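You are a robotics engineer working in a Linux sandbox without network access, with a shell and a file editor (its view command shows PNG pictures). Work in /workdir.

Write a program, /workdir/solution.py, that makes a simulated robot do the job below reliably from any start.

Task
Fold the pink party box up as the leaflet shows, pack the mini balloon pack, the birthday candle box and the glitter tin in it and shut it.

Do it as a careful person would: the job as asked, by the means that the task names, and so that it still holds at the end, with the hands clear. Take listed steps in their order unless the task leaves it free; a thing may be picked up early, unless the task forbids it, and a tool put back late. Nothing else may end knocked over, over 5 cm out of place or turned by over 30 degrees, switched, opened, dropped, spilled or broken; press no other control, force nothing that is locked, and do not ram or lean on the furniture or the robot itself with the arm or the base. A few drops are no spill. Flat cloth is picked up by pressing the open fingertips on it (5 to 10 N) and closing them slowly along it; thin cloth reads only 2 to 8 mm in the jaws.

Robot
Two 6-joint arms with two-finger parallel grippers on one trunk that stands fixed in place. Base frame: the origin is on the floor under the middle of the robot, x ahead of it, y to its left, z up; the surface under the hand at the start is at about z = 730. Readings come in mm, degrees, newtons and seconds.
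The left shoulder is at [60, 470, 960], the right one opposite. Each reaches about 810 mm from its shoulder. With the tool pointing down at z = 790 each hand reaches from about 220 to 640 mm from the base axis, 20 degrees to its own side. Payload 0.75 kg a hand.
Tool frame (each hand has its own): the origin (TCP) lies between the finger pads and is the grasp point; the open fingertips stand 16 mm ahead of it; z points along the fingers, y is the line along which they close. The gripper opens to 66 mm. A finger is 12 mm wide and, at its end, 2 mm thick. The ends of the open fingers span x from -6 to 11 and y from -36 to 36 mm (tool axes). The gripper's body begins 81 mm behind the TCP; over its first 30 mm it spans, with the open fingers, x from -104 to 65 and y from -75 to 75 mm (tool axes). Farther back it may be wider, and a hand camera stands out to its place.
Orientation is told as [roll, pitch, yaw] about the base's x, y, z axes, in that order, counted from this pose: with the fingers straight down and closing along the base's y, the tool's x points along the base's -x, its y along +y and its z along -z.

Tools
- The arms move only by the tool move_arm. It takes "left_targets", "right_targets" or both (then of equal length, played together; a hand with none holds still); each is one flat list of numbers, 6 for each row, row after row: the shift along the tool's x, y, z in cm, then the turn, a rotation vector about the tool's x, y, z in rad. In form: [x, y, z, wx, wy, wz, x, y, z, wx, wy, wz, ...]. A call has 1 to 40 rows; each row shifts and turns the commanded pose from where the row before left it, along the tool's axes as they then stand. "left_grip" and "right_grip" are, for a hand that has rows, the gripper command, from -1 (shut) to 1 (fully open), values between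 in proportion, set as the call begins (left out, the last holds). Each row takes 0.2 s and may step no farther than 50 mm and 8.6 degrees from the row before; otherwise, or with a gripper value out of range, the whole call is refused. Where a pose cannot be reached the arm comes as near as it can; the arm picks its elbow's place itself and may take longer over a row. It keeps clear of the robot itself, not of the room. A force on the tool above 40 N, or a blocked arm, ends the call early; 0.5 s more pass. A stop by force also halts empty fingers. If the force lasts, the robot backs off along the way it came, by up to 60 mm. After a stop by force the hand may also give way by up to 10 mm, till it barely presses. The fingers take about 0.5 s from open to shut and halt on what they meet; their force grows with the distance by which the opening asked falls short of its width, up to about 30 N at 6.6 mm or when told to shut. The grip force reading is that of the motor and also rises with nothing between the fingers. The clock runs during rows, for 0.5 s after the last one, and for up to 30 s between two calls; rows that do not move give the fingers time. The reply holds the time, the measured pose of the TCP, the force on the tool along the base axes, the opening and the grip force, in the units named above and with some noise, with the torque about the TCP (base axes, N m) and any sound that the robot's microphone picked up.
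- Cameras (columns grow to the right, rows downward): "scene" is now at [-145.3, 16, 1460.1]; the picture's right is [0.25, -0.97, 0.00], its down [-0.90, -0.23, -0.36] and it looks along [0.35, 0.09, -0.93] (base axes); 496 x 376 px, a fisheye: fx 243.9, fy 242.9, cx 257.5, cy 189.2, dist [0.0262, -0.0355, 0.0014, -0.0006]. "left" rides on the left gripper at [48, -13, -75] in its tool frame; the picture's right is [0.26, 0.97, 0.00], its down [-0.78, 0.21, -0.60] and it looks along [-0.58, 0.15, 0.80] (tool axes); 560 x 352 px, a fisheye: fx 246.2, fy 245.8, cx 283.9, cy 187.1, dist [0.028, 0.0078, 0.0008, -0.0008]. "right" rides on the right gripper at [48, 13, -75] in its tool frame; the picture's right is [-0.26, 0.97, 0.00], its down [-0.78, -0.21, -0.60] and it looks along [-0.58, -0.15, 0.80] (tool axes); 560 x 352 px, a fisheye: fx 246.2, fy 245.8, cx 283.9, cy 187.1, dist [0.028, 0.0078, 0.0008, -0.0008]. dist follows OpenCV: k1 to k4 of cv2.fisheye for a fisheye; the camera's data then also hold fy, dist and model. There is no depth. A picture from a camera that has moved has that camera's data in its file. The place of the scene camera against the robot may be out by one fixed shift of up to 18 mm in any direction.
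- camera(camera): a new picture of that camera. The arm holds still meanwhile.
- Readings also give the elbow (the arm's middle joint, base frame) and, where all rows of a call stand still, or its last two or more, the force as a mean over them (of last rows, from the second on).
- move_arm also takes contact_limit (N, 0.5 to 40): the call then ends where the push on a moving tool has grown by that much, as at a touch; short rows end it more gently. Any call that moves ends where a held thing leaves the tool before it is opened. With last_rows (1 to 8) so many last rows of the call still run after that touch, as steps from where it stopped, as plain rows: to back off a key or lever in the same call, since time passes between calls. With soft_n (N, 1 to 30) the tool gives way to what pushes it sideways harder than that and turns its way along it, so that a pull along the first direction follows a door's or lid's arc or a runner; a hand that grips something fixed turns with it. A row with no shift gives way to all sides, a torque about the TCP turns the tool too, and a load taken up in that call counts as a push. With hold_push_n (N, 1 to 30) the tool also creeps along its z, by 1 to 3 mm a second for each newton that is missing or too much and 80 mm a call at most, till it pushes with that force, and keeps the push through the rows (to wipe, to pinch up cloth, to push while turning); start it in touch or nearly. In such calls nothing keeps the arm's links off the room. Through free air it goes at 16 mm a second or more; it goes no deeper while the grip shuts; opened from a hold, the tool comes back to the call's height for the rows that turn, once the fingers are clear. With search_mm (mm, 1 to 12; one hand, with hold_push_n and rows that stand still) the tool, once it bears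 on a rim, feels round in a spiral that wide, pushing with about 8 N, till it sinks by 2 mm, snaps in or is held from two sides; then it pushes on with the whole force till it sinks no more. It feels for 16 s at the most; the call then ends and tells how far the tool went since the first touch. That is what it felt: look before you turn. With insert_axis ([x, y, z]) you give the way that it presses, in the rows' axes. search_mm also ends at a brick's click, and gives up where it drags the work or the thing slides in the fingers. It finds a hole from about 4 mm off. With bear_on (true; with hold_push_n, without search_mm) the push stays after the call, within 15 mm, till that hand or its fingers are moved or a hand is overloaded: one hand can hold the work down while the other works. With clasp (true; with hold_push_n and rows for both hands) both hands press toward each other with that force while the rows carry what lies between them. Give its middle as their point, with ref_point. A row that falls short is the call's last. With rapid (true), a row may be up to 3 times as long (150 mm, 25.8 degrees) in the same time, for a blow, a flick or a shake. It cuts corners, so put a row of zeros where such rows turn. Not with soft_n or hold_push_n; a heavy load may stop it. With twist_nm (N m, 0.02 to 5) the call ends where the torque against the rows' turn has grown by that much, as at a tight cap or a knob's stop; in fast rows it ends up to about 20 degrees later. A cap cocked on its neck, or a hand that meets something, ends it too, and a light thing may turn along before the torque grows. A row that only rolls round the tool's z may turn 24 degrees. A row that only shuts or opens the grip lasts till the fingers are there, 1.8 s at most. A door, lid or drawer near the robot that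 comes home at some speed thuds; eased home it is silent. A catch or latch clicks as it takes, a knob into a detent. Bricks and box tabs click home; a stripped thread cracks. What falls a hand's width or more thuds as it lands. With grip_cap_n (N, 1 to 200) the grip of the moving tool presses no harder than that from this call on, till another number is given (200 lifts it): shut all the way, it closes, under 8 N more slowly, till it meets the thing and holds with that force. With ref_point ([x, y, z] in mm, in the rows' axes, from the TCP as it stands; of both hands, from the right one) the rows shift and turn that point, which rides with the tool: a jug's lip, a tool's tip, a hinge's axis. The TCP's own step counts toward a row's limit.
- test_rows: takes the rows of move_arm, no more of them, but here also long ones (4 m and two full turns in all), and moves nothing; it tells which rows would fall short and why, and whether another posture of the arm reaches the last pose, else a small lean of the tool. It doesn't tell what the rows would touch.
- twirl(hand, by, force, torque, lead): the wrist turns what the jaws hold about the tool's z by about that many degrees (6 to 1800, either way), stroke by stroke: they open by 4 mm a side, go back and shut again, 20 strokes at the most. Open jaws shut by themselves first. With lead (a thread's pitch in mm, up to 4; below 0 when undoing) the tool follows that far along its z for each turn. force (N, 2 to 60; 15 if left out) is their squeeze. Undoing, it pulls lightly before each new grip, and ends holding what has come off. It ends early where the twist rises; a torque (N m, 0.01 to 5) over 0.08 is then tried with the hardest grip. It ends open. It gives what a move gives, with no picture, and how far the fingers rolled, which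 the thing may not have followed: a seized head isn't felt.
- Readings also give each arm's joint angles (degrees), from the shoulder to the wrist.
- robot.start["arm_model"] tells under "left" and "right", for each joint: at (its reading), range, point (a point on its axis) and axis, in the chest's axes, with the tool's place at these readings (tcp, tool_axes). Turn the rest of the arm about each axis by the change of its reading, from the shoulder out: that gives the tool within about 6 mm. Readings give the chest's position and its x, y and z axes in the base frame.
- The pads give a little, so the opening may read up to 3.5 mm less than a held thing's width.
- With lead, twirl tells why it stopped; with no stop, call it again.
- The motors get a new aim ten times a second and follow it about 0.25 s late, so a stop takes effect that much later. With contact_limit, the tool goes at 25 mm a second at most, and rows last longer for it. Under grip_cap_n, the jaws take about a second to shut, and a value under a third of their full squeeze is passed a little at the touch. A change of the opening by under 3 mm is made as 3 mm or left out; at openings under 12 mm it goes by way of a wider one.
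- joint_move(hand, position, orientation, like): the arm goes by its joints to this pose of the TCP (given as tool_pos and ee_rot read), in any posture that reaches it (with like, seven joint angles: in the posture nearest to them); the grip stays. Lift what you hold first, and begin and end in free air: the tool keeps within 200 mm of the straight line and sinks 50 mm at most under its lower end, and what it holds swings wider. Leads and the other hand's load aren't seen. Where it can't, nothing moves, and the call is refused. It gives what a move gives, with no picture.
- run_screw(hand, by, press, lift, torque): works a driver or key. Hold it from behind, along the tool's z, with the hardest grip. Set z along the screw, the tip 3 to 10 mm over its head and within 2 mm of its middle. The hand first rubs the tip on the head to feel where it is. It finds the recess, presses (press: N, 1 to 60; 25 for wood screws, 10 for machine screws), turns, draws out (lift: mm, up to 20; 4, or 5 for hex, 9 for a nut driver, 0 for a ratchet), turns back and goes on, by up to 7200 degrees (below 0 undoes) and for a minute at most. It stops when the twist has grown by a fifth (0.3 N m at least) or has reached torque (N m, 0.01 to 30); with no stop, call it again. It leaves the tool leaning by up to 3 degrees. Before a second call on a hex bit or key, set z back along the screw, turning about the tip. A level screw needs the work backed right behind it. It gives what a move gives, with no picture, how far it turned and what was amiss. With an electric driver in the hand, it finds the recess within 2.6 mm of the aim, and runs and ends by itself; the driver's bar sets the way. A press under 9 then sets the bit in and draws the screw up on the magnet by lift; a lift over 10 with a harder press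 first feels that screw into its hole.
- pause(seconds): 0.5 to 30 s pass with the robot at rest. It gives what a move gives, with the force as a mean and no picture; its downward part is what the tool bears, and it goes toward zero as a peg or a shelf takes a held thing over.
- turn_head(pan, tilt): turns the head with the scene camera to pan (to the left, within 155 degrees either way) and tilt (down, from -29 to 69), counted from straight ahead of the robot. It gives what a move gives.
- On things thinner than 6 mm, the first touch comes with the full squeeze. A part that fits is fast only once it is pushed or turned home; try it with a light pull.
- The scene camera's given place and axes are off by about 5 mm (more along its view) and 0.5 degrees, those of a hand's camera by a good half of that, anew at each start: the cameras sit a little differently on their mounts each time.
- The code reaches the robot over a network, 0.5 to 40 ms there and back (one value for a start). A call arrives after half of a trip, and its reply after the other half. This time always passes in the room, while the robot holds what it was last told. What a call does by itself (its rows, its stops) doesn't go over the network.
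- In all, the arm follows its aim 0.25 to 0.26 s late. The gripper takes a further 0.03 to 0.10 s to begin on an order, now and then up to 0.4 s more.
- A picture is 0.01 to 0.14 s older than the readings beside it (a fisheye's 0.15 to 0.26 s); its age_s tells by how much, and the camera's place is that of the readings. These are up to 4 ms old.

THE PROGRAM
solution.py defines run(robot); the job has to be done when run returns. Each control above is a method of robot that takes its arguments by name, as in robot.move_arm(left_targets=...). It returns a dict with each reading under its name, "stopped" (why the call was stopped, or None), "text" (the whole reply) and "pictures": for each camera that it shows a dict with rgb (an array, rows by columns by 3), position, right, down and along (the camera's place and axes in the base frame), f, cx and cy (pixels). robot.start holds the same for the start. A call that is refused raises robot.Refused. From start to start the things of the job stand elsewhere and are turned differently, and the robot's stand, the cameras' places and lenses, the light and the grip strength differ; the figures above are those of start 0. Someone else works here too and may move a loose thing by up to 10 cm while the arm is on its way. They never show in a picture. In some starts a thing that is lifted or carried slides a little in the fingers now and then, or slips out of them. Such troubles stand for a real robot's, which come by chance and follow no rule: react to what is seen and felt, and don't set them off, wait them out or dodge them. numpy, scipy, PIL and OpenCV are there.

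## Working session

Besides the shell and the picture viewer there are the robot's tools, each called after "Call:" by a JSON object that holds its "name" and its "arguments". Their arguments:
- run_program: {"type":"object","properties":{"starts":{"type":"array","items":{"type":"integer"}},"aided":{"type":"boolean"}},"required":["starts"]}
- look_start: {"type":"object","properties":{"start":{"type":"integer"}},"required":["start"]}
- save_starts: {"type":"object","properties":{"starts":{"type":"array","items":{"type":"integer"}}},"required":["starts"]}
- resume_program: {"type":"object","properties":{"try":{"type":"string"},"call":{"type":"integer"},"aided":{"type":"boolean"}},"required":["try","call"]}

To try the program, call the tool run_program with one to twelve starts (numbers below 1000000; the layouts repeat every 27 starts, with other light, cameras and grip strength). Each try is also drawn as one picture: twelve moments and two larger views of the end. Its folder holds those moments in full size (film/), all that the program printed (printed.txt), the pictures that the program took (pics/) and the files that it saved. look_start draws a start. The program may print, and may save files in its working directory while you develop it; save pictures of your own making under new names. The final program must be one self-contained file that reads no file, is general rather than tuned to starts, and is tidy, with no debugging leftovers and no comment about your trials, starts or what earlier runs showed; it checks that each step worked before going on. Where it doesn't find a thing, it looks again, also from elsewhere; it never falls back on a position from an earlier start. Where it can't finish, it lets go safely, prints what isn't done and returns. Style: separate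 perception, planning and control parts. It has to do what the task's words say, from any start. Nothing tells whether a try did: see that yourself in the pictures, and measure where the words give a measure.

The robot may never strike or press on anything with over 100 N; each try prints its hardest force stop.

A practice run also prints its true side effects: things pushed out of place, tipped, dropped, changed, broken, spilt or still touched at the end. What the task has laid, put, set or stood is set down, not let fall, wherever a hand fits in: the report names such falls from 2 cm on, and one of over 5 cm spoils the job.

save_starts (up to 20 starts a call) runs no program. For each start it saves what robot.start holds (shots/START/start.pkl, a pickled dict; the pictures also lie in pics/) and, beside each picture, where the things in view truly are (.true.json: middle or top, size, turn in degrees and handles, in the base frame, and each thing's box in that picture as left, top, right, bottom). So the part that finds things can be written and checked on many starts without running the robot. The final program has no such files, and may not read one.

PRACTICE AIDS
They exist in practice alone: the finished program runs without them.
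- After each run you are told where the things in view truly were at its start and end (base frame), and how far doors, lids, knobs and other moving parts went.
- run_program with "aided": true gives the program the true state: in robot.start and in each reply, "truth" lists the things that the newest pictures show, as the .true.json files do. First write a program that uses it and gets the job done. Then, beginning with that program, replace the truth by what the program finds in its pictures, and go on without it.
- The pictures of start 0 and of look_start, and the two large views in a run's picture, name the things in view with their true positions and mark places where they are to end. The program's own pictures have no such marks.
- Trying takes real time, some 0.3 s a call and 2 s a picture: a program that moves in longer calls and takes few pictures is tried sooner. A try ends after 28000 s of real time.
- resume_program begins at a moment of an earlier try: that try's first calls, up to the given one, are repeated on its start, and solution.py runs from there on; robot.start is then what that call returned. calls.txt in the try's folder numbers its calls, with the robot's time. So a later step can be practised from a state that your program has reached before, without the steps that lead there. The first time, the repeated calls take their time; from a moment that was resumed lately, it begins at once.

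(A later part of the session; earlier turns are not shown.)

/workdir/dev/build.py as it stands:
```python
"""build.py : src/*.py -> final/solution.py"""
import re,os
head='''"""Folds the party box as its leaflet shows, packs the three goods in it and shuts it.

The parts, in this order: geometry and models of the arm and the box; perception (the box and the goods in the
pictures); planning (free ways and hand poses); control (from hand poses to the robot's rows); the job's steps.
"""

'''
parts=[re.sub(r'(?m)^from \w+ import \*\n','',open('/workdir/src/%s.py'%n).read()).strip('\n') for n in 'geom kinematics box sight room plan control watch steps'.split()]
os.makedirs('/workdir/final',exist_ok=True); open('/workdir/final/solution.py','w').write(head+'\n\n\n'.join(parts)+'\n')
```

```bash
cd /workdir && for s in 217 223; do echo "== $s"; sed -n '/== raise_long_walls/,/== hand_over/p' runs/105_start$s/trace.txt | cut -c1-150; done
```

```text
== 217
57 91s == raise_long_walls
57 91s == drag_blank
58 94s swing<approach:40<drag_blank l [40 -2 75] e[2 0 -0] g65.9 F[-5 5 2] 
61 95s LOOK approach:41<drag_blank moved[-0.5 0.3 0.0][0.0 -0.0 -0.1] err[1.7 -1.4 0.5][0.0 -0.0 -0.4] 
62 97s press<drag_blank:82<raise_long_walls l [34 -0 13] e[1 1 0] g65.9 F[-6 4 4] 
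63 98s press<drag_blank:82<raise_long_walls l [37 -4 6] e[1 -2 1] g65.9 F[-6 2 4] 
64 99s press<drag_blank:82<raise_long_walls l [37 -4 3] e[0 -2 -1] g65.9 F[-3 1 11] 
65 99s press<drag_blank:82<raise_long_walls l [37 -4 3] e[0 -2 -0] g65.9 F[-5 2 14] 
66 100s drag_blank:85<raise_long_walls l [37 -4 3] e[0 -2 0] g65.9 F[-4 2 14] 
67 103s drag_blank:87<raise_long_walls l [39 -5 3] e[-3 -9 0] g65.9 F[-14 3 16]  box[361 216 -7 0]
68 104s drag_blank:90<raise_long_walls l [39 -4 3] e[0 0 -0] g65.9 F[-4 4 19] 
69 105s drag_blank:91<raise_long_walls l [36 -7 71] e[-2 -2 -2] g65.9 F[-2 0 -5] 
71 106s drag_blank:92<raise_long_walls 
72 106s LOOK drag_blank:92<raise_long_walls moved[-2.0 0.1 0.0][0.0 0.0 0.3] err[1.5 -2.2 -0.2][0.1 -0.2 -0.5] 
72 106s == lever_front_wall
73 110s swing<approach:40<lever_front_wall l [-69 -2 46] e[0 1 0] g65.9 F[6 -5 -5] 
76 110s LOOK approach:41<lever_front_wall moved[0.7 0.3 -0.0][0.0 0.0 -0.2] err[2.1 -1.7 -0.2][0.0 -0.3 -0.6] 
77 111s lever_front_wall:103<raise_long_walls l [-69 -2 32] e[-1 -0 1] g65.9 F[1 -1 3] 
78 112s press<lever_front_wall:104<raise_long_walls l [-73 -3 9] e[-1 -0 0] g65.9 F[-6 5 4] 
79 114s press<lever_front_wall:104<raise_long_walls l [-67 -2 1] e[1 0 0] g65.9 F[-8 5 7] 
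80 114s press<lever_front_wall:104<raise_long_walls l [-66 -2 1] e[2 0 -0] g65.9 F[-6 6 19] 
81 115s press<lever_front_wall:104<raise_long_walls l [-66 -2 1] e[2 0 0] g65.9 F[-7 5 24] 
82 117s lever_front_wall:106<raise_long_walls l [-65 -2 2] e[3 0 0] g61.2 F[5 -2 24] 
83 118s lever_front_wall:113<raise_long_walls l [-65 -2 2] e[-0 -0 -0] g60.8 F[-5 3 21] 
84 121s lever_front_wall:115<raise_long_walls l [-49 -2 23] e[1 -1 -1] g51.1 F[-12 6 29] fw=70
85 122s roll_back:143<leave_lever l [-49 -2 23] e[0 -0 0] g50.7 F[-12 6 19] 
86 123s roll_back:143<leave_lever l [-51 -2 24] e[1 0 -1] g52.6 F[9 -3 15] fw=34
87 124s roll_back:143<leave_lever l [-61 -2 15] e[0 -0 0] g57.7 F[4 0 18] 
88 125s leave_lever:131<lever_front_wall l [-62 -2 68] e[-1 0 -3] g59.7 F[-2 -0 -4] 
89 127s lever_front_wall:122<raise_long_walls l [-67 -3 100] e[1 -1 -1] g65.5 F[7 -5 -3] 
91 128s lever_front_wall:123<raise_long_walls 
92 128s LOOK lever_front_wall:123<raise_long_walls moved[-0.4 -0.2 0.0][-0.0 -0.0 0.1] err[1.6 -1.7 -0.3][-0.0 0.1 -0.5] fw=32(32)
92 128s == lever_front_wall
93 129s swing<approach:40<lever_front_wall l [-68 28 78] e[0 -1 1] g65.5 F[2 -2 3] 
96 130s LOOK approach:41<lever_front_wall moved[0.0 0.4 -0.0][0.0 0.0 -0.0] err[1.6 -1.3 -0.3][-0.0 0.1 -0.5] 
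97 131s lever_front_wall:103<raise_long_walls l [-68 29 63] e[-0 0 2] g65.5 F[1 -2 5] 
98 132s press<lever_front_wall:104<raise_long_walls l [-72 29 7] e[0 -0 -2] g65.5 F[-6 3 4] 
99 133s press<lever_front_wall:104<raise_long_walls l [-68 29 2] e[-0 -0 1] g65.5 F[-6 2 4] 
100 134s press<lever_front_wall:104<raise_long_walls l [-67 29 2] e[1 -1 0] g65.1 F[-4 1 11] 
101 135s press<lever_front_wall:104<raise_long_walls l [-67 29 2] e[1 -0 -0] g65.1 F[-4 1 15] 
102 137s lever_front_wall:106<raise_long_walls l [-59 30 2] e[5 0 0] g45.2 F[9 -2 17] fw=48 box[354 217 -7 -0]
103 143s lever_front_wall:115<raise_long_walls l [-40 29 7] e[5 -0 -9] g8.6 F[-5 2 14] fw=136 lfe=-3 rfe=-3
104 144s roll_back:143<leave_lever l [-40 29 6] e[0 -0 -0] g7.4 F[-6 3 16] fw=139 lfe=-9 rfe=-9
105 147s roll_back:143<leave_lever l [-49 28 2] e[-7 -1 -0] g2.7 F[-6 -1 27] fw=84 lfe=-1 rfe=-1
106 148s leave_lever:134<lever_front_wall l [-50 28 3] e[-1 0 -1] g2.7 F[6 -2 -6] 
107 150s let_go<leave_lever:135<lever_front_wall l [-66 30 80] e[-2 1 -2] g39.4 F[-1 1 -6] fw=80
108 151s lever_front_wall:122<raise_long_walls l [-62 28 101] e[-2 -1 -0] g65.5 F[-5 2 -2] 
110 152s lever_front_wall:123<raise_long_walls 
111 152s LOOK lever_front_wall:123<raise_long_walls moved[-6.7 -0.1 0.0][0.0 -0.0 0.4] err[1.9 -1.8 -0.3][0.0 0.2 -0.5] fw=72(80)
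111 152s == raise_front_wall
112 153s swing<approach:40<raise_front_wall l [-51 27 94] e[0 -2 2] g65.5 F[1 -2 4] 
115 154s LOOK approach:41<raise_front_wall moved[-0.3 0.5 0.0][0.0 0.0 -0.1] err[1.6 -1.3 -0.3][0.0 0.2 -0.5] 
116 156s raise_front_wall:152<raise_long_walls l [-51 29 20] e[0 -0 -1] g65.5 F[2 -1 4] 
117 157s raise_front_wall:153<raise_long_walls l [-51 30 20] e[-1 1 -2] g2.0 F[3 -3 -1] fw=85
118 158s tow:305<raise_front_wall l [-52 30 20] e[1 1 -1] g2.0 F[-5 6 3]  box[359 211 -0 1]
119 162s raise_front_wall:156<raise_long_walls l [-37 29 15] e[-1 -1 2] g2.0 F[-11 5 6] fw=138
120 170s raise_front_wall:157<raise_long_walls lfe=-4 rfe=-4
121 173s raise_front_wall:158<raise_long_walls l [-52 30 20] e[-0 -0 -2] g2.0 F[7 -5 -5] fw=85 lfe=-1 rfe=-1
121 173s == hand_over
== 223
57 93s == raise_long_walls
57 93s == drag_blank
58 96s swing<approach:40<drag_blank l [35 -3 77] e[1 -1 2] g65.9 F[-8 3 2] 
61 97s LOOK approach:41<drag_blank moved[0.1 0.2 0.0][0.0 -0.0 0.0] err[-0.6 -1.5 0.5][0.0 0.0 0.0] 
62 99s press<drag_blank:82<raise_long_walls l [32 -4 12] e[1 -1 -0] g65.9 F[-7 2 4] 
63 100s press<drag_blank:82<raise_long_walls l [34 -1 5] e[-1 1 0] g65.9 F[-8 2 4] 
64 101s press<drag_blank:82<raise_long_walls l [35 -1 3] e[1 0 -1] g65.9 F[-1 -1 12] 
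65 102s press<drag_blank:82<raise_long_walls l [35 -1 3] e[1 0 -0] g65.9 F[-5 0 16] 
66 102s drag_blank:85<raise_long_walls l [35 -1 3] e[1 0 -0] g65.9 F[-5 -0 15] 
67 104s drag_blank:87<raise_long_walls l [38 -4 3] e[1 5 -0] g65.9 F[-12 7 15]  box[367 225 -15 0]
68 105s drag_blank:90<raise_long_walls l [38 -4 3] e[0 -0 -0] g65.9 F[-4 1 15] 
69 106s drag_blank:91<raise_long_walls l [36 -3 71] e[-2 2 -2] g65.9 F[-1 -1 -6] 
71 107s drag_blank:92<raise_long_walls 
72 107s LOOK drag_blank:92<raise_long_walls moved[-3.4 2.2 0.0][0.0 0.0 0.9] err[-0.9 -1.6 0.2][0.0 0.3 0.0] 
72 107s == lever_front_wall
73 111s swing<approach:40<lever_front_wall l [-71 -2 45] e[-0 1 -1] g65.9 F[6 -3 -4] 
76 112s LOOK approach:41<lever_front_wall moved[0.4 -0.1 0.0][-0.0 -0.0 -0.0] err[-0.6 -1.6 -0.0][0.1 0.0 0.1] 
77 113s lever_front_wall:103<raise_long_walls l [-72 -3 32] e[-1 -0 0] g65.9 F[1 -1 3] 
78 114s press<lever_front_wall:104<raise_long_walls l [-70 -0 10] e[2 -0 1] g65.9 F[-5 4 3] 
79 115s press<lever_front_wall:104<raise_long_walls l [-71 -3 2] e[-1 -0 1] g65.9 F[-5 3 4] 
80 116s press<lever_front_wall:104<raise_long_walls l [-71 -3 2] e[-0 -0 1] g65.9 F[-2 2 14] 
81 117s press<lever_front_wall:104<raise_long_walls l [-71 -3 2] e[-1 -0 -0] g65.9 F[-3 2 19] 
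82 119s lever_front_wall:106<raise_long_walls l [-69 -3 2] e[1 0 -0] g56.2 F[6 -2 19]  box[363 226 -15 0]
83 120s lever_front_wall:113<raise_long_walls l [-69 -3 3] e[-0 0 0] g55.8 F[-6 1 22] 
84 122s lever_front_wall:115<raise_long_walls l [-57 -3 23] e[0 0 0] g48.6 F[-13 5 30] fw=65
85 124s roll_back:143<leave_lever l [-57 -3 23] e[-0 -0 0] g48.6 F[-8 3 18] 
86 124s roll_back:143<leave_lever l [-58 -3 23] e[1 -0 -1] g50.8 F[9 -4 14] fw=31
87 126s roll_back:143<leave_lever l [-68 -3 15] e[0 0 -0] g56.5 F[4 -0 16] 
88 127s leave_lever:131<lever_front_wall l [-69 -2 69] e[-1 0 -1] g58.0 F[-1 1 -5] 
89 129s lever_front_wall:122<raise_long_walls l [-67 -3 100] e[0 -0 -1] g65.9 F[8 -3 -3] 
91 130s lever_front_wall:123<raise_long_walls 
92 130s LOOK lever_front_wall:123<raise_long_walls moved[-3.0 0.2 0.0][0.0 -0.0 0.2] err[-0.4 -1.3 -0.3][0.0 0.2 0.1] fw=31(31)
92 130s == lever_front_wall
93 131s swing<approach:40<lever_front_wall l [-71 28 76] e[-0 -0 1] g65.9 F[1 -1 4] 
96 132s LOOK approach:41<lever_front_wall moved[-0.1 0.1 -0.0][-0.0 -0.0 0.0] err[-0.5 -1.2 -0.3][0.0 0.2 0.1] 
97 133s lever_front_wall:103<raise_long_walls l [-72 28 60] e[-1 -0 0] g65.9 F[-1 -1 4] 
98 134s press<lever_front_wall:104<raise_long_walls l [-72 31 10] e[1 -0 0] g65.9 F[-7 5 5] 
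99 136s press<lever_front_wall:104<raise_long_walls l [-72 29 2] e[-1 1 1] g65.9 F[-6 5 6] 
100 136s press<lever_front_wall:104<raise_long_walls l [-72 29 2] e[-0 1 1] g65.9 F[-5 3 16] 
101 137s press<lever_front_wall:104<raise_long_walls l [-72 29 2] e[-1 1 -0] g65.9 F[-3 3 22] 
102 140s lever_front_wall:106<raise_long_walls l [-63 29 3] e[4 -0 0] g39.2 F[8 -2 17] fw=50 box[354 228 -15 0]
103 146s lever_front_wall:115<raise_long_walls l [-47 30 7] e[3 0 -7] g2.2 F[-7 2 17] fw=136
104 147s roll_back:143<leave_lever l [-47 30 7] e[0 0 -0] g2.2 F[-11 3 18] lfe=-3 rfe=-3
105 150s roll_back:143<leave_lever l [-52 29 3] e[-5 -1 -3] g2.5 F[1 -1 16] fw=81
106 150s leave_lever:134<lever_front_wall l [-53 29 3] e[-1 -0 -1] g2.5 F[-3 2 5] 
107 153s let_go<leave_lever:135<lever_front_wall l [-67 29 81] e[-1 0 -1] g40.3 F[1 1 -5] fw=79
108 154s lever_front_wall:122<raise_long_walls l [-61 29 101] e[0 0 -0] g65.9 F[-8 3 0] 
110 155s lever_front_wall:123<raise_long_walls 
111 155s LOOK lever_front_wall:123<raise_long_walls moved[-10.8 -0.6 0.0][0.0 -0.0 0.6] err[-1.3 -2.2 -0.3][0.0 0.1 0.2] fw=68(79)
111 155s == raise_front_wall
112 156s swing<approach:40<raise_front_wall l [-55 27 93] e[-1 -1 1] g65.9 F[2 -0 4] 
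115 157s LOOK approach:41<raise_front_wall moved[0.2 -0.0 0.0][0.0 -0.0 -0.1] err[-1.1 -2.2 -0.3][0.0 0.1 0.1] fw=68(79)
116 159s raise_front_wall:152<raise_long_walls l [-55 27 21] e[-0 -0 -0] g65.9 F[2 -0 4] 
117 160s raise_front_wall:153<raise_long_walls l [-54 28 20] e[-1 1 -2] g1.8 F[3 -2 -0] fw=84
118 162s tow:305<raise_front_wall l [-55 28 21] e[1 0 0] g1.8 F[-5 6 3]  box[362 212 -0 2]
119 165s raise_front_wall:156<raise_long_walls l [-39 28 15] e[0 -1 3] g1.8 F[-9 4 5] fw=137
120 174s raise_front_wall:157<raise_long_walls 
121 177s raise_front_wall:158<raise_long_walls l [-54 28 21] e[1 1 -1] g1.8 F[6 -5 -6] fw=84
121 177s == hand_over
```

```bash
cd /workdir && python3 dev/build.py && cp final/solution.py solution.py && cp final/solution.py old/solution_106.py && diff old/solution_104.py solution.py; awk 'length>120' solution.py | wc -l; python3 -m pyflakes solution.py 2>/dev/null | head; python3 -m py_compile solution.py && md5sum solution.py; ls runs | sed 's/.*start//' | sort -n | uniq | tr '\n' ' '
```

```text
536a537,551
> # Perception: the table
> # ---------------------------------------------------------------------------
> 
> TABLE_THICKNESS = 28.0
> 
> 
> def table_edge(view, y):
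>     """The x of the table's near edge, from where the light wood begins in the scene picture on the line at that y."""
>     xs = np.arange(170.0, 420.0, 2)
>     strip = np.stack(np.broadcast_arrays(xs[:, None], y + np.arange(-40, 41, 4), TABLE - TABLE_THICKNESS), -1)
>     light = np.median(sample(view.rgb[..., 0], view.project(strip), True), axis=1)
>     return xs[np.argmax(light >= 0.6 * np.median(light[-30:]))]
> 
> 
> # ---------------------------------------------------------------------------
918a934,938
> def front_push(box, way):
>     """Both fingers lie against the front wall's top edge and have pushed the box on by that way."""
>     return box.frame @ hand_pose([way - 64, 0, 36], -Z, -X)
> 
> 
1363a1384
> SHUT = 83.0
1968,1970c1989,2017
<         self.swing(arm, survey_pose(arm, self.box, SIDE_VIEW))
<         self.look(arm, self.right, expected={"lid": 90})
<         self.check_fold("lid", 83)
---
>         self.check_shut()
> 
>     def check_shut(self):
>         self.swing(self.left, survey_pose(self.left, self.box, SIDE_VIEW))
>         self.look(self.left, self.right, expected={"lid": 90})
>         self.check_fold("lid", SHUT)
> 
>     def overhang(self):
>         """How far the box juts over the table's near edge."""
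>         self.park(self.left)
>         corners = apply(self.box.frame, [[-53, -85, 0], [-53, 85, 0]])
>         return table_edge(self.view(), self.box.place[1] + 150) - corners[:, 0].min()
> 
>     def slide_inwards(self):
>         """Pushes the shut box farther onto the table if it juts over the edge."""
>         if self.box.angles["lid"] < SHUT:
>             self.shut_lid()
>         arm, overhang = self.left, self.overhang()
>         if overhang < 0:
>             return
>         self.approach(arm, lambda box: raised(front_push(box, -14), 60), OPENING)
>         box, way = self.box, min(overhang + 20, 70)
>         self.move(arm, [front_push(box, -14)], speed=70)
>         self.move(arm, [raised(front_push(box, way), 3)], speed=35)
>         self.box = Box(*(box.place + way * box.frame[:3, 0]), box.angles)
>         self.move(arm, [raised(front_push(self.box, -14), height) for height in (5, 70)], speed=70)
>         self.check_shut()
>         if self.overhang() > 0:
>             raise Trouble("the box still juts over the table's edge")
2004c2051,2052
<                 ("shutting the lid", self.shut_lid, ["lid", "tuck flap"])]
---
>                 ("shutting the lid", self.shut_lid, ["lid", "tuck flap"]),
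>                 ("sliding the box in from the table's edge", self.slide_inwards, ["lid", "tuck flap"])]
0
e0d767718ad1750fd3dce702620afd05  solution.py
0 9 13 14 27 28 29 31 32 38 41 44 46 49 51 52 54 57 60 61 62 64 69 72 82 83 90 92 93 94 97 98 101 102 104 107 110 111 112 113 120 121 122 123 124 125 126 127 128 129 130 131 132 133 134 135 136 137 138 139 140 141 142 143 144 145 146 147 148 149 150 151 152 153 200 201 202 203 204 205 206 207 208 209 210 211 212 213 214 215 216 217 218 219 220 221 222 223 
```

Call:
{"name": "run_program", "arguments": {"starts": [224,225,226,227,228,229,230,231,232,233,234,248]}}

```text
start 224: the program ran to its end; ended at 817 s after 520 calls; force stops 0; side effects: none; picture: runs/106_start224/film.png
truly, at the start (base frame, mm): pink party box middle [341.0, 203.0, 731.0], turned -115.0 degrees; mini balloon pack middle [507.0, -204.0, 747.0], turned -102.0 degrees; pink party box inside top [344.0, 201.0, 733.0], turned -115.0 degrees; birthday candle box middle [344.0, -156.0, 747.0], turned -109.0 degrees; glitter tin middle [425.0, -180.0, 747.0], turned -106.0 degrees; goods board middle [425.0, -180.0, 734.0], turned -106.0 degrees; pink party box right inner wall middle [268.0, 47.0, 731.0], turned to -0.0 degrees (shut 90.0, open 0.0); pink party box right outer wall middle [294.0, 102.0, 731.0], turned to -0.0 degrees (shut 90.0, open 0.0); pink party box front wall middle [269.0, 236.0, 731.0], turned to 0.0 degrees (shut 90.0, open 0.0); pink party box right front ear middle [227.0, 143.0, 731.0], turned to -0.0 degrees (shut 90.0, open 0.0); pink party box back wall middle [412.0, 169.0, 731.0], turned to -0.0 degrees (shut 90.0, open 0.0); pink party box right wall top middle [281.0, 74.0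, 731.0], turned to -0.0 degrees (shut 90.0, open 0.0); pink party box right back ear middle [368.0, 77.0, 731.0], turned to 0.0 degrees (shut 90.0, open 0.0); pink party box right lid wing middle [444.0, 53.0, 731.0], turned to 0.0 degrees (shut 90.0, open 0.0); pink party box left outer wall middle [387.0, 303.0, 731.0], turned to -0.0 degrees (shut 90.0, open 0.0); pink party box left front ear middle [313.0, 328.0, 731.0], turned to -0.0 degrees (shut 90.0, open 0.0)
truly, at the end (base frame, mm): pink party box inside top [327.0, 108.0, 733.0], turned -89.0 degrees; pink party box right wall top middle [324.0, 27.0, 787.0], turned to 85.7 degrees (shut 90.0, open 0.0); goods board middle [425.0, -180.0, 734.0], turned -106.0 degrees; pink party box right outer wall middle [324.0, 24.0, 759.0], turned to 89.5 degrees (shut 90.0, open 0.0); pink party box right inner wall middle [324.0, 31.0, 760.0], turned to 93.6 degrees (shut 90.0, open 0.0); pink party box right lid wing middle [325.0, 38.0, 764.0], turned to 96.6 degrees (shut 90.0, open 0.0); pink party box left wall top middle [322.0, 188.0, 787.0], turned to 87.9 degrees (shut 90.0, open 0.0); pink party box left outer wall middle [322.0, 191.0, 759.0], turned to 89.5 degrees (shut 90.0, open 0.0); pink party box lid middle [324.0, 108.0, 784.0], turned to 91.3 degrees (shut 90.0, open 0.0); pink party box left inner wall middle [323.0, 184.0, 760.0], turned to 91.4 degrees (shut 90.0, open 0.0); pink party box left front ear middle [293.0, 188.0, 758.0], turned to 89.4 degrees (shut 90.0, open 0.0); pink party box back wall middle [374.0, 108.0, 759.0], turned to 91.3 degrees (shut 90.0, open 0.0); pink party box tuck flap middle [274.0, 107.0, 758.0], turned to 88.2 degrees (shut 90.0, open 0.0); pink party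 box front wall middle [271.0, 107.0, 759.0], turned to 89.2 degrees (shut 90.0, open 0.0); link plug middle [668.0, -14.0, 738.0], turned 166.0 degrees
truly, parts that move: pink party box right inner wall turns from 90 (shut) to 0 (open) degrees: -0 at the start, -3.3 to 109.6 on the way, 93.6 at the end; pink party box right outer wall turns from 90 (shut) to 0 (open) degrees: -0 at the start, -6.5 to 90.4 on the way, 89.5 at the end; pink party box front wall turns from 90 (shut) to 0 (open) degrees: 0 at the start, 0 to 138.6 on the way, 89.2 at the end; pink party box right front ear turns from 90 (shut) to 0 (open) degrees: -0 at the start, -5.3 to 137.4 on the way, 89.4 at the end; pink party box back wall turns from 90 (shut) to 0 (open) degrees: -0 at the start, -0.2 to 136.4 on the way, 91.3 at the end; pink party box right wall top turns from 90 (shut) to 0 (open) degrees: -0 at the start, -2.1 to 99.4 on the way, 85.7 at the end; pink party box right back ear turns from 90 (shut) to 0 (open) degrees: 0 at the start, -1.4 to 138.8 on the way, 89.4 at the end; pink party box right lid wing turns from 90 (shut) to 0 (open) degrees: 0 at the start, -1 to 162.9 on the way, 96.6 at the end
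The box is folded, packed and shut.

start 225: the program ran to its end; ended at 793 s after 492 calls; force stops 0; side effects: none; picture: runs/106_start225/film.png
truly, at the start (base frame, mm): pink party box middle [358.0, 220.0, 731.0], turned -92.0 degrees; mini balloon pack middle [347.0, -141.0, 747.0], turned 90.0 degrees; pink party box inside top [362.0, 220.0, 733.0], turned -92.0 degrees; birthday candle box middle [517.0, -151.0, 747.0], turned 83.0 degrees; glitter tin middle [432.0, -146.0, 747.0], turned 86.0 degrees; pink party box back wall middle [437.0, 218.0, 731.0], turned to -0.0 degrees (shut 90.0, open 0.0); pink party box left outer wall middle [362.0, 331.0, 731.0], turned to -0.0 degrees (shut 90.0, open 0.0); pink party box left back ear middle [439.0, 320.0, 731.0], turned to 0.0 degrees (shut 90.0, open 0.0); pink party box front wall middle [280.0, 222.0, 731.0], turned to 0.0 degrees (shut 90.0, open 0.0); pink party box left wall top middle [362.0, 362.0, 731.0], turned to -0.0 degrees (shut 90.0, open 0.0); pink party box left front ear middle [284.0, 325.0, 731.0], turned to -0.0 degrees (shut 90.0, open 0.0); pink party box lid middle [515.0, 215.0, 731.0], turned to -0.0 degrees (shut 90.0, open 0.0); pink party box left lid wing middle [518.0, 307.0, 731.0], turned to 0.0 degrees (shut 90.0, open 0.0); pink party box left inner wall middle [363.0, 392.0, 731.0], turned to -0.0 degrees (shut 90.0, open 0.0); pink party box right back ear middle [433.0, 116.0, 731.0], turned to 0.0 degrees (shut 90.0, open 0.0); pink party box right outer wall middle [355.0, 109.0, 731.0], turned to -0.0 degrees (shut 90.0, open 0.0)
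truly, at the end (base frame, mm): pink party box inside top [329.0, 104.0, 733.0], turned -90.0 degrees; pink party box right wall top middle [325.0, 24.0, 787.0], turned to 80.6 degrees (shut 90.0, open 0.0); goods board middle [432.0, -146.0, 734.0], turned 86.0 degrees; pink party box right outer wall middle [325.0, 21.0, 759.0], turned to 89.6 degrees (shut 90.0, open 0.0); pink party box right inner wall middle [325.0, 28.0, 761.0], turned to 98.6 degrees (shut 90.0, open 0.0); pink party box right lid wing middle [325.0, 35.0, 764.0], turned to 96.4 degrees (shut 90.0, open 0.0); pink party box left wall top middle [325.0, 185.0, 787.0], turned to 84.5 degrees (shut 90.0, open 0.0); pink party box left outer wall middle [325.0, 188.0, 759.0], turned to 89.5 degrees (shut 90.0, open 0.0); pink party box left inner wall middle [325.0, 181.0, 760.0], turned to 94.8 degrees (shut 90.0, open 0.0); pink party box lid middle [325.0, 104.0, 784.0], turned to 91.3 degrees (shut 90.0, open 0.0); pink party box left front ear middle [295.0, 185.0, 758.0], turned to 89.4 degrees (shut 90.0, open 0.0); pink party box back wall middle [376.0, 104.0, 759.0], turned to 91.3 degrees (shut 90.0, open 0.0); pink party box tuck flap middle [276.0, 105.0, 758.0], turned to 88.3 degrees (shut 90.0, open 0.0); pink party box front wall middle [273.0, 105.0, 759.0], turned to 89.1 degrees (shut 90.0, open 0.0)
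truly, parts that move: pink party box back wall turns from 90 (shut) to 0 (open) degrees: -0 at the start, -0.1 to 135.7 on the way, 91.3 at the end; pink party box left outer wall turns from 90 (shut) to 0 (open) degrees: -0 at the start, -0.2 to 90.5 on the way, 89.5 at the end; pink party box left back ear turns from 90 (shut) to 0 (open) degrees: 0 at the start, -2.8 to 142.2 on the way, 89.4 at the end; pink party box front wall turns from 90 (shut) to 0 (open) degrees: 0 at the start, 0 to 138.6 on the way, 89.1 at the end; pink party box left wall top turns from 90 (shut) to 0 (open) degrees: -0 at the start, -0 to 99.5 on the way, 84.5 at the end; pink party box left front ear turns from 90 (shut) to 0 (open) degrees: -0 at the start, -5.3 to 138.9 on the way, 89.4 at the end; pink party box lid turns from 90 (shut) to 0 (open) degrees: -0 at the start, -1.4 to 91.3 on the way, 91.3 at the end; pink party box left lid wing turns from 90 (shut) to 0 (open) degrees: 0 at the start, -1.6 to 162.1 on the way, 96.3 at the end
The box is folded, packed and shut.

start 226: the program ran to its end; ended at 796 s after 507 calls; force stops 0; side effects: none; picture: runs/106_start226/film.png
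truly, at the start (base frame, mm): pink party box middle [378.0, 238.0, 731.0], turned -80.0 degrees; mini balloon pack middle [513.0, -169.0, 747.0], turned -72.0 degrees; pink party box inside top [382.0, 239.0, 733.0], turned -80.0 degrees; birthday candle box middle [348.0, -210.0, 747.0], turned -79.0 degrees; glitter tin middle [431.0, -189.0, 747.0], turned -76.0 degrees; pink party box front wall middle [301.0, 224.0, 731.0], turned to 0.0 degrees (shut 90.0, open 0.0); pink party box right outer wall middle [398.0, 129.0, 731.0], turned to -0.0 degrees (shut 90.0, open 0.0); pink party box right front ear middle [320.0, 124.0, 731.0], turned to -0.0 degrees (shut 90.0, open 0.0); pink party box back wall middle [456.0, 252.0, 731.0], turned to -0.0 degrees (shut 90.0, open 0.0); pink party box right wall top middle [403.0, 98.0, 731.0], turned to -0.0 degrees (shut 90.0, open 0.0); goods board middle [431.0, -189.0, 734.0], turned -76.0 degrees; pink party box left front ear middle [284.0, 325.0, 731.0], turned to -0.0 degrees (shut 90.0, open 0.0); pink party box left outer wall middle [358.0, 347.0, 731.0], turned to -0.0 degrees (shut 90.0, open 0.0); pink party box right back ear middle [473.0, 151.0, 731.0], turned to 0.0 degrees (shut 90.0, open 0.0); pink party box right inner wall middle [409.0, 69.0, 731.0], turned to -0.0 degrees (shut 90.0, open 0.0); pink party box left back ear middle [436.0, 353.0, 731.0], turned to 0.0 degrees (shut 90.0, open 0.0)
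truly, at the end (base frame, mm): pink party box inside top [318.0, 106.0, 733.0], turned -90.0 degrees; pink party box right wall top middle [315.0, 26.0, 787.0], turned to 82.2 degrees (shut 90.0, open 0.0); goods board middle [431.0, -189.0, 734.0], turned -76.0 degrees; pink party box right outer wall middle [315.0, 22.0, 759.0], turned to 89.5 degrees (shut 90.0, open 0.0); pink party box right inner wall middle [314.0, 30.0, 761.0], turned to 97.0 degrees (shut 90.0, open 0.0); pink party box right lid wing middle [315.0, 36.0, 764.0], turned to 95.5 degrees (shut 90.0, open 0.0); pink party box left wall top middle [314.0, 186.0, 787.0], turned to 84.5 degrees (shut 90.0, open 0.0); pink party box left outer wall middle [314.0, 190.0, 759.0], turned to 89.5 degrees (shut 90.0, open 0.0); pink party box left inner wall middle [314.0, 182.0, 760.0], turned to 94.7 degrees (shut 90.0, open 0.0); pink party box lid middle [315.0, 106.0, 784.0], turned to 91.3 degrees (shut 90.0, open 0.0); pink party box left front ear middle [285.0, 186.0, 758.0], turned to 89.4 degrees (shut 90.0, open 0.0); pink party box back wall middle [365.0, 106.0, 759.0], turned to 91.3 degrees (shut 90.0, open 0.0); pink party box tuck flap middle [265.0, 106.0, 758.0], turned to 88.3 degrees (shut 90.0, open 0.0); pink party box front wall middle [262.0, 106.0, 759.0], turned to 89.2 degrees (shut 90.0, open 0.0)
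truly, parts that move: pink party box front wall turns from 90 (shut) to 0 (open) degrees: 0 at the start, 0 to 138.2 on the way, 89.2 at the end; pink party box right outer wall turns from 90 (shut) to 0 (open) degrees: -0 at the start, -6.4 to 90.5 on the way, 89.5 at the end; pink party box right front ear turns from 90 (shut) to 0 (open) degrees: -0 at the start, -4.7 to 136.1 on the way, 89.4 at the end; pink party box back wall turns from 90 (shut) to 0 (open) degrees: -0 at the start, -0.2 to 135.7 on the way, 91.3 at the end; pink party box right wall top turns from 90 (shut) to 0 (open) degrees: -0 at the start, -1.7 to 99.5 on the way, 82.2 at the end; pink party box left front ear turns from 90 (shut) to 0 (open) degrees: -0 at the start, -4.7 to 139.5 on the way, 89.4 at the end; pink party box left outer wall turns from 90 (shut) to 0 (open) degrees: -0 at the start, -0.1 to 90.5 on the way, 89.5 at the end; pink party box right back ear turns from 90 (shut) to 0 (open) degrees: 0 at the start, -1.3 to 140 on the way, 89.5 at the end
The box is folded, packed and shut.

start 227: the program ran to its end; ended at 834 s after 520 calls; force stops 0; side effects: none; picture: runs/106_start227/film.png
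truly, at the start (base frame, mm): pink party box middle [335.0, 290.0, 731.0], turned -92.0 degrees; mini balloon pack middle [280.0, -64.0, 747.0], turned 84.0 degrees; pink party box inside top [339.0, 290.0, 733.0], turned -92.0 degrees; birthday candle box middle [448.0, -94.0, 747.0], turned 77.0 degrees; glitter tin middle [364.0, -79.0, 747.0], turned 80.0 degrees; goods board middle [364.0, -79.0, 734.0], turned 80.0 degrees; pink party box right inner wall middle [329.0, 119.0, 731.0], turned to -0.0 degrees (shut 90.0, open 0.0); pink party box right wall top middle [330.0, 149.0, 731.0], turned to -0.0 degrees (shut 90.0, open 0.0); pink party box left back ear middle [415.0, 390.0, 731.0], turned to 0.0 degrees (shut 90.0, open 0.0); pink party box left outer wall middle [338.0, 401.0, 731.0], turned to -0.0 degrees (shut 90.0, open 0.0); pink party box left wall top middle [339.0, 432.0, 731.0], turned to -0.0 degrees (shut 90.0, open 0.0); pink party box right outer wall middle [331.0, 179.0, 731.0], turned to -0.0 degrees (shut 90.0, open 0.0); pink party box left inner wall middle [340.0, 462.0, 731.0], turned to -0.0 degrees (shut 90.0, open 0.0); pink party box left lid wing middle [494.0, 377.0, 731.0], turned to 0.0 degrees (shut 90.0, open 0.0); pink party box back wall middle [414.0, 288.0, 731.0], turned to -0.0 degrees (shut 90.0, open 0.0); pink party box right back ear middle [409.0, 186.0, 731.0], turned to 0.0 degrees (shut 90.0, open 0.0)
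truly, at the end (base frame, mm): pink party box inside top [320.0, 106.0, 733.0], turned -91.0 degrees; pink party box right wall top middle [314.0, 25.0, 787.0], turned to 89.3 degrees (shut 90.0, open 0.0); goods board middle [364.0, -79.0, 734.0], turned 80.0 degrees; pink party box right outer wall middle [314.0, 22.0, 759.0], turned to 89.5 degrees (shut 90.0, open 0.0); pink party box right inner wall middle [314.0, 29.0, 760.0], turned to 89.9 degrees (shut 90.0, open 0.0); pink party box right lid wing middle [315.0, 36.0, 764.0], turned to 96.1 degrees (shut 90.0, open 0.0); pink party box left wall top middle [317.0, 186.0, 787.0], turned to 80.7 degrees (shut 90.0, open 0.0); pink party box left outer wall middle [317.0, 189.0, 759.0], turned to 89.6 degrees (shut 90.0, open 0.0); pink party box left inner wall middle [317.0, 182.0, 761.0], turned to 98.4 degrees (shut 90.0, open 0.0); pink party box left front ear middle [287.0, 186.0, 758.0], turned to 89.4 degrees (shut 90.0, open 0.0); pink party box lid middle [316.0, 106.0, 784.0], turned to 91.4 degrees (shut 90.0, open 0.0); pink party box back wall middle [367.0, 105.0, 759.0], turned to 91.1 degrees (shut 90.0, open 0.0); pink party box tuck flap middle [267.0, 106.0, 758.0], turned to 88.1 degrees (shut 90.0, open 0.0); pink party box front wall middle [264.0, 106.0, 759.0], turned to 89.3 degrees (shut 90.0, open 0.0); bubble tub middle [618.0, -417.0, 1172.0], turned -89.0 degrees; box leaflet middle [656.0, 582.0, 863.0], turned -81.0 degrees
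truly, parts that move: pink party box right inner wall turns from 90 (shut) to 0 (open) degrees: -0 at the start, -3.9 to 110.3 on the way, 89.9 at the end; pink party box right wall top turns from 90 (shut) to 0 (open) degrees: -0 at the start, -3.3 to 99.5 on the way, 89.3 at the end; pink party box left back ear turns from 90 (shut) to 0 (open) degrees: 0 at the start, -2 to 142.8 on the way, 89.5 at the end; pink party box left outer wall turns from 90 (shut) to 0 (open) degrees: -0 at the start, -0.2 to 90.5 on the way, 89.6 at the end; pink party box left wall top turns from 90 (shut) to 0 (open) degrees: -0 at the start, -0 to 97.2 on the way, 80.7 at the end; pink party box right outer wall turns from 90 (shut) to 0 (open) degrees: -0 at the start, -5.7 to 90.5 on the way, 89.5 at the end; pink party box left inner wall turns from 90 (shut) to 0 (open) degrees: -0 at the start, -2.7 to 109.7 on the way, 98.4 at the end; pink party box left lid wing turns from 90 (shut) to 0 (open) degrees: 0 at the start, -1.8 to 161.9 on the way, 96.2 at the end
The box is folded, packed and shut.

start 228: the program ran to its end; ended at 817 s after 514 calls; force stops 0; side effects: none; picture: runs/106_start228/film.png
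truly, at the start (base frame, mm): pink party box middle [328.0, 201.0, 731.0], turned -101.0 degrees; mini balloon pack middle [354.0, -262.0, 747.0], turned -164.0 degrees; pink party box inside top [332.0, 200.0, 733.0], turned -101.0 degrees; birthday candle box middle [317.0, -96.0, 747.0], turned -171.0 degrees; glitter tin middle [335.0, -179.0, 747.0], turned -168.0 degrees; goods board middle [335.0, -179.0, 734.0], turned -168.0 degrees; pink party box right outer wall middle [306.0, 92.0, 731.0], turned to -0.0 degrees (shut 90.0, open 0.0); pink party box right back ear middle [384.0, 85.0, 731.0], turned to 0.0 degrees (shut 90.0, open 0.0); pink party box right wall top middle [300.0, 62.0, 731.0], turned to -0.0 degrees (shut 90.0, open 0.0); pink party box right inner wall middle [294.0, 32.0, 731.0], turned to -0.0 degrees (shut 90.0, open 0.0); pink party box back wall middle [405.0, 185.0, 731.0], turned to -0.0 degrees (shut 90.0, open 0.0); pink party box right front ear middle [232.0, 116.0, 731.0], turned to -0.0 degrees (shut 90.0, open 0.0); pink party box front wall middle [251.0, 216.0, 731.0], turned to 0.0 degrees (shut 90.0, open 0.0); pink party box right lid wing middle [464.0, 79.0, 731.0], turned to 0.0 degrees (shut 90.0, open 0.0); pink party box lid middle [481.0, 170.0, 731.0], turned to -0.0 degrees (shut 90.0, open 0.0); pink party box left outer wall middle [350.0, 309.0, 731.0], turned to -0.0 degrees (shut 90.0, open 0.0)
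truly, at the end (base frame, mm): pink party box inside top [324.0, 103.0, 733.0], turned -89.0 degrees; goods board middle [335.0, -179.0, 734.0], turned -168.0 degrees; pink party box right wall top middle [321.0, 23.0, 787.0], turned to 81.8 degrees (shut 90.0, open 0.0); pink party box right outer wall middle [321.0, 19.0, 759.0], turned to 89.5 degrees (shut 90.0, open 0.0); pink party box right inner wall middle [321.0, 27.0, 761.0], turned to 97.4 degrees (shut 90.0, open 0.0); pink party box right lid wing middle [322.0, 33.0, 764.0], turned to 96.6 degrees (shut 90.0, open 0.0); pink party box left wall top middle [318.0, 183.0, 787.0], turned to 81.9 degrees (shut 90.0, open 0.0); pink party box left outer wall middle [318.0, 186.0, 759.0], turned to 89.5 degrees (shut 90.0, open 0.0); pink party box left inner wall middle [318.0, 179.0, 761.0], turned to 97.2 degrees (shut 90.0, open 0.0); pink party box lid middle [320.0, 103.0, 784.0], turned to 91.4 degrees (shut 90.0, open 0.0); pink party box left front ear middle [289.0, 183.0, 758.0], turned to 89.4 degrees (shut 90.0, open 0.0); pink party box back wall middle [371.0, 104.0, 759.0], turned to 91.2 degrees (shut 90.0, open 0.0); pink party box tuck flap middle [271.0, 102.0, 758.0], turned to 88.1 degrees (shut 90.0, open 0.0); pink party box front wall middle [268.0, 102.0, 759.0], turned to 89.2 degrees (shut 90.0, open 0.0); link lead middle [640.0, -147.0, 733.0]; link plug middle [618.0, -14.0, 738.0], turned 166.0 degrees
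truly, parts that move: pink party box right outer wall turns from 90 (shut) to 0 (open) degrees: -0 at the start, -6.2 to 90.5 on the way, 89.5 at the end; pink party box right back ear turns from 90 (shut) to 0 (open) degrees: 0 at the start, -1.4 to 139.8 on the way, 89.4 at the end; pink party box right wall top turns from 90 (shut) to 0 (open) degrees: -0 at the start, -1.9 to 99.4 on the way, 81.8 at the end; pink party box right inner wall turns from 90 (shut) to 0 (open) degrees: -0 at the start, -3.3 to 110 on the way, 97.4 at the end; pink party box back wall turns from 90 (shut) to 0 (open) degrees: -0 at the start, -0.2 to 136.9 on the way, 91.2 at the end; pink party box right front ear turns from 90 (shut) to 0 (open) degrees: -0 at the start, -5.4 to 133.5 on the way, 89.4 at the end; pink party box front wall turns from 90 (shut) to 0 (open) degrees: 0 at the start, 0 to 138.6 on the way, 89.2 at the end; pink party box right lid wing turns from 90 (shut) to 0 (open) degrees: 0 at the start, -1.2 to 162.7 on the way, 96.6 at the end
The box is folded, packed and shut.

start 229: the program ran to its end; ended at 808 s after 507 calls; force stops 0; side effects: none; picture: runs/106_start229/film.png
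truly, at the start (base frame, mm): pink party box middle [399.0, 285.0, 731.0], turned -83.0 degrees; mini balloon pack middle [311.0, -128.0, 747.0], turned 111.0 degrees; pink party box inside top [403.0, 285.0, 733.0], turned -83.0 degrees; birthday candle box middle [474.0, -79.0, 747.0], turned 104.0 degrees; glitter tin middle [392.0, -103.0, 747.0], turned 107.0 degrees; pink party box back wall middle [478.0, 294.0, 731.0], turned to -0.0 degrees (shut 90.0, open 0.0); pink party box left back ear middle [464.0, 396.0, 731.0], turned to 0.0 degrees (shut 90.0, open 0.0); pink party box left outer wall middle [386.0, 395.0, 731.0], turned to -0.0 degrees (shut 90.0, open 0.0); pink party box lid middle [555.0, 303.0, 731.0], turned to -0.0 degrees (shut 90.0, open 0.0); pink party box left lid wing middle [544.0, 395.0, 731.0], turned to 0.0 degrees (shut 90.0, open 0.0); pink party box left wall top middle [383.0, 426.0, 731.0], turned to -0.0 degrees (shut 90.0, open 0.0); pink party box left inner wall middle [379.0, 455.0, 731.0], turned to -0.0 degrees (shut 90.0, open 0.0); pink party box right back ear middle [488.0, 192.0, 731.0], turned to 0.0 degrees (shut 90.0, open 0.0); pink party box front wall middle [321.0, 276.0, 731.0], turned to 0.0 degrees (shut 90.0, open 0.0); pink party box left front ear middle [310.0, 377.0, 731.0], turned to -0.0 degrees (shut 90.0, open 0.0); pink party box right lid wing middle [566.0, 212.0, 731.0], turned to 0.0 degrees (shut 90.0, open 0.0)
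truly, at the end (base frame, mm): pink party box inside top [325.0, 104.0, 733.0], turned -89.0 degrees; pink party box right wall top middle [322.0, 23.0, 787.0], turned to 81.8 degrees (shut 90.0, open 0.0); goods board middle [392.0, -103.0, 734.0], turned 107.0 degrees; pink party box right outer wall middle [323.0, 20.0, 759.0], turned to 89.5 degrees (shut 90.0, open 0.0); pink party box right inner wall middle [322.0, 27.0, 761.0], turned to 97.4 degrees (shut 90.0, open 0.0); pink party box right lid wing middle [323.0, 33.0, 764.0], turned to 94.5 degrees (shut 90.0, open 0.0); pink party box left wall top middle [320.0, 184.0, 787.0], turned to 84.1 degrees (shut 90.0, open 0.0); pink party box left outer wall middle [319.0, 187.0, 759.0], turned to 89.5 degrees (shut 90.0, open 0.0); pink party box left inner wall middle [320.0, 180.0, 761.0], turned to 95.1 degrees (shut 90.0, open 0.0); pink party box left front ear middle [290.0, 183.0, 758.0], turned to 89.4 degrees (shut 90.0, open 0.0); pink party box lid middle [321.0, 103.0, 784.0], turned to 91.3 degrees (shut 90.0, open 0.0); pink party box back wall middle [372.0, 104.0, 759.0], turned to 91.2 degrees (shut 90.0, open 0.0); pink party box tuck flap middle [272.0, 103.0, 758.0], turned to 88.2 degrees (shut 90.0, open 0.0); pink party box front wall middle [269.0, 103.0, 759.0], turned to 89.2 degrees (shut 90.0, open 0.0); bubble tub middle [618.0, -417.0, 1172.0], turned -89.0 degrees; confetti tube middle [620.0, -424.0, 845.0], turned -95.0 degrees
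truly, parts that move: pink party box back wall turns from 90 (shut) to 0 (open) degrees: -0 at the start, -0.2 to 135.7 on the way, 91.2 at the end; pink party box left back ear turns from 90 (shut) to 0 (open) degrees: 0 at the start, -1.6 to 142.8 on the way, 89.4 at the end; pink party box left outer wall turns from 90 (shut) to 0 (open) degrees: -0 at the start, -0.1 to 90.5 on the way, 89.5 at the end; pink party box lid turns from 90 (shut) to 0 (open) degrees: -0 at the start, -1.3 to 91.3 on the way, 91.3 at the end; pink party box left lid wing turns from 90 (shut) to 0 (open) degrees: 0 at the start, -3.4 to 161.8 on the way, 96.1 at the end; pink party box left wall top turns from 90 (shut) to 0 (open) degrees: -0 at the start, -0 to 99.4 on the way, 84.1 at the end; pink party box left inner wall turns from 90 (shut) to 0 (open) degrees: -0 at the start, -3 to 109.3 on the way, 95.1 at the end; pink party box right back ear turns from 90 (shut) to 0 (open) degrees: 0 at the start, -1.4 to 141.5 on the way, 89.4 at the end
The box is folded, packed and shut.

start 230: the program ran to its end; ended at 284 s after 189 calls; force stops 0; side effects: partybox is still touched; partybox front is still touched; picture: runs/106_start230/film.png
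truly, at the start (base frame, mm): pink party box middle [437.0, 256.0, 731.0], turned -75.0 degrees; mini balloon pack middle [417.0, -91.0, 747.0], turned 102.0 degrees; pink party box inside top [441.0, 257.0, 733.0], turned -75.0 degrees; birthday candle box middle [585.0, -68.0, 747.0], turned 95.0 degrees; glitter tin middle [501.0, -80.0, 747.0], turned 98.0 degrees; pink party box front wall middle [361.0, 236.0, 731.0], turned to 0.0 degrees (shut 90.0, open 0.0); pink party box left front ear middle [336.0, 335.0, 731.0], turned to -0.0 degrees (shut 90.0, open 0.0); pink party box left outer wall middle [408.0, 363.0, 731.0], turned to -0.0 degrees (shut 90.0, open 0.0); pink party box right front ear middle [388.0, 137.0, 731.0], turned to -0.0 degrees (shut 90.0, open 0.0); pink party box left wall top middle [400.0, 393.0, 731.0], turned to -0.0 degrees (shut 90.0, open 0.0); pink party box right outer wall middle [465.0, 149.0, 731.0], turned to -0.0 degrees (shut 90.0, open 0.0); pink party box left inner wall middle [393.0, 422.0, 731.0], turned to -0.0 degrees (shut 90.0, open 0.0); pink party box back wall middle [513.0, 276.0, 731.0], turned to -0.0 degrees (shut 90.0, open 0.0); pink party box left back ear middle [486.0, 375.0, 731.0], turned to 0.0 degrees (shut 90.0, open 0.0); pink party box right wall top middle [473.0, 119.0, 731.0], turned to -0.0 degrees (shut 90.0, open 0.0); pink party box right back ear middle [538.0, 177.0, 731.0], turned to 0.0 degrees (shut 90.0, open 0.0)
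truly, at the end (base frame, mm): pink party box middle [332.0, 478.0, 1039.0], turned -1.0 degrees; mini balloon pack middle [417.0, -91.0, 747.0], turned 102.0 degrees; pink party box inside top [332.0, 480.0, 1042.0], turned -1.0 degrees; birthday candle box middle [585.0, -68.0, 747.0], turned 95.0 degrees; glitter tin middle [501.0, -80.0, 747.0], turned 98.0 degrees; pink party box front wall middle [328.0, 411.0, 1001.0], turned to 24.5 degrees (shut 90.0, open 0.0); pink party box right front ear middle [431.0, 410.0, 996.0], turned to 0.1 degrees (shut 90.0, open 0.0); pink party box left front ear middle [226.0, 415.0, 1005.0], turned to 0.3 degrees (shut 90.0, open 0.0); pink party box right outer wall middle [443.0, 475.0, 1034.0], turned to 0.1 degrees (shut 90.0, open 0.0); pink party box left outer wall middle [221.0, 480.0, 1045.0], turned to 2.8 degrees (shut 90.0, open 0.0); pink party box back wall middle [335.0, 540.0, 1088.0], turned to -0.6 degrees (shut 90.0, open 0.0); pink party box right wall top middle [473.0, 475.0, 1033.0], turned to -0.0 degrees (shut 90.0, open 0.0); pink party box left wall top middle [190.0, 480.0, 1047.0], turned to 1.2 degrees (shut 90.0, open 0.0); pink party box right back ear middle [437.0, 536.0, 1082.0], turned to 0.0 degrees (shut 90.0, open 0.0); pink party box right inner wall middle [503.0, 474.0, 1031.0], turned to -0.0 degrees (shut 90.0, open 0.0); pink party box left back ear middle [233.0, 541.0, 1091.0], turned to 0.3 degrees (shut 90.0, open 0.0)
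truly, parts that move: pink party box front wall turns from 90 (shut) to 0 (open) degrees: 0 at the start, 0 to 55.5 on the way, 24.5 at the end; pink party box left front ear turns from 90 (shut) to 0 (open) degrees: -0 at the start, -0 to 0.3 on the way, 0.3 at the end; pink party box left outer wall turns from 90 (shut) to 0 (open) degrees: -0 at the start, -0 to 15.2 on the way, 2.8 at the end; pink party box right front ear turns from 90 (shut) to 0 (open) degrees: -0 at the start, -0 to 0.1 on the way, 0.1 at the end; pink party box left wall top turns from 90 (shut) to 0 (open) degrees: -0 at the start, -0 to 8.2 on the way, 1.2 at the end; pink party box right outer wall turns from 90 (shut) to 0 (open) degrees: -0 at the start, -0 to 1.3 on the way, 0.1 at the end; pink party box left inner wall turns from 90 (shut) to 0 (open) degrees: -0 at the start, -0 to 7.1 on the way, 1.2 at the end; pink party box back wall turns from 90 (shut) to 0 (open) degrees: -0 at the start, -0.6 to -0 on the way, -0.6 at the end
Trouble in raising the front and back walls: the box does not stay in its place
Trouble in raising the front and back walls: the box is not where it was
Trouble in raising the front and back walls: the box is not where it was
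Trouble in raising the front and back walls: the box is not where it was
Not done: raising the front and back walls, folding in the ears, rolling the left wall, rolling the right wall, packing the balloon pack, packing the candle box, packing the glitter tin, folding the lid's flaps, shutting the lid, sliding the box in from the table's edge.

start 231: the program ran to its end; ended at 819 s after 516 calls; force stops 0; side effects: none; picture: runs/106_start231/film.png
truly, at the start (base frame, mm): pink party box middle [342.0, 213.0, 731.0], turned -75.0 degrees; mini balloon pack middle [525.0, -195.0, 747.0], turned -121.0 degrees; pink party box inside top [346.0, 215.0, 733.0], turned -75.0 degrees; birthday candle box middle [387.0, -97.0, 747.0], turned -128.0 degrees; glitter tin middle [456.0, -146.0, 747.0], turned -125.0 degrees; pink party box back wall middle [418.0, 234.0, 731.0], turned to -0.0 degrees (shut 90.0, open 0.0); pink party box right outer wall middle [371.0, 106.0, 731.0], turned to -0.0 degrees (shut 90.0, open 0.0); pink party box right back ear middle [443.0, 135.0, 731.0], turned to 0.0 degrees (shut 90.0, open 0.0); pink party box right wall top middle [379.0, 76.0, 731.0], turned to -0.0 degrees (shut 90.0, open 0.0); pink party box front wall middle [266.0, 193.0, 731.0], turned to 0.0 degrees (shut 90.0, open 0.0); pink party box right front ear middle [293.0, 95.0, 731.0], turned to -0.0 degrees (shut 90.0, open 0.0); pink party box right inner wall middle [386.0, 48.0, 731.0], turned to -0.0 degrees (shut 90.0, open 0.0); pink party box lid middle [493.0, 254.0, 731.0], turned to -0.0 degrees (shut 90.0, open 0.0); pink party box right lid wing middle [517.0, 166.0, 731.0], turned to 0.0 degrees (shut 90.0, open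 0.0); goods board middle [456.0, -146.0, 734.0], turned -125.0 degrees; pink party box left back ear middle [390.0, 332.0, 731.0], turned to 0.0 degrees (shut 90.0, open 0.0)
truly, at the end (base frame, mm): pink party box inside top [323.0, 106.0, 733.0], turned -89.0 degrees; pink party box right wall top middle [321.0, 26.0, 787.0], turned to 81.1 degrees (shut 90.0, open 0.0); goods board middle [456.0, -146.0, 734.0], turned -125.0 degrees; pink party box right outer wall middle [321.0, 22.0, 759.0], turned to 89.5 degrees (shut 90.0, open 0.0); pink party box right inner wall middle [321.0, 29.0, 761.0], turned to 98.1 degrees (shut 90.0, open 0.0); pink party box right lid wing middle [322.0, 35.0, 764.0], turned to 93.6 degrees (shut 90.0, open 0.0); pink party box left wall top middle [318.0, 186.0, 787.0], turned to 84.2 degrees (shut 90.0, open 0.0); pink party box left outer wall middle [318.0, 189.0, 759.0], turned to 89.5 degrees (shut 90.0, open 0.0); pink party box left inner wall middle [318.0, 182.0, 761.0], turned to 95.0 degrees (shut 90.0, open 0.0); pink party box left front ear middle [288.0, 185.0, 758.0], turned to 89.4 degrees (shut 90.0, open 0.0); pink party box lid middle [320.0, 106.0, 784.0], turned to 91.5 degrees (shut 90.0, open 0.0); pink party box back wall middle [370.0, 107.0, 759.0], turned to 91.1 degrees (shut 90.0, open 0.0); pink party box tuck flap middle [271.0, 105.0, 758.0], turned to 88.0 degrees (shut 90.0, open 0.0); pink party box front wall middle [268.0, 105.0, 759.0], turned to 89.3 degrees (shut 90.0, open 0.0)
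truly, parts that move: pink party box back wall turns from 90 (shut) to 0 (open) degrees: -0 at the start, -0.2 to 135.9 on the way, 91.1 at the end; pink party box right outer wall turns from 90 (shut) to 0 (open) degrees: -0 at the start, -6.6 to 90.5 on the way, 89.5 at the end; pink party box right back ear turns from 90 (shut) to 0 (open) degrees: 0 at the start, -1.3 to 139.2 on the way, 90 at the end; pink party box right wall top turns from 90 (shut) to 0 (open) degrees: -0 at the start, -2.1 to 99.5 on the way, 81.1 at the end; pink party box front wall turns from 90 (shut) to 0 (open) degrees: 0 at the start, 0 to 138.2 on the way, 89.3 at the end; pink party box right front ear turns from 90 (shut) to 0 (open) degrees: -0 at the start, -4.7 to 136.4 on the way, 90 at the end; pink party box right inner wall turns from 90 (shut) to 0 (open) degrees: -0 at the start, -3.1 to 110.6 on the way, 98.1 at the end; pink party box lid turns from 90 (shut) to 0 (open) degrees: -0 at the start, -1.2 to 91.5 on the way, 91.5 at the end
The box is folded, packed and shut.

start 232: the program ran to its end; ended at 812 s after 512 calls; force stops 0; side effects: none; picture: runs/106_start232/film.png
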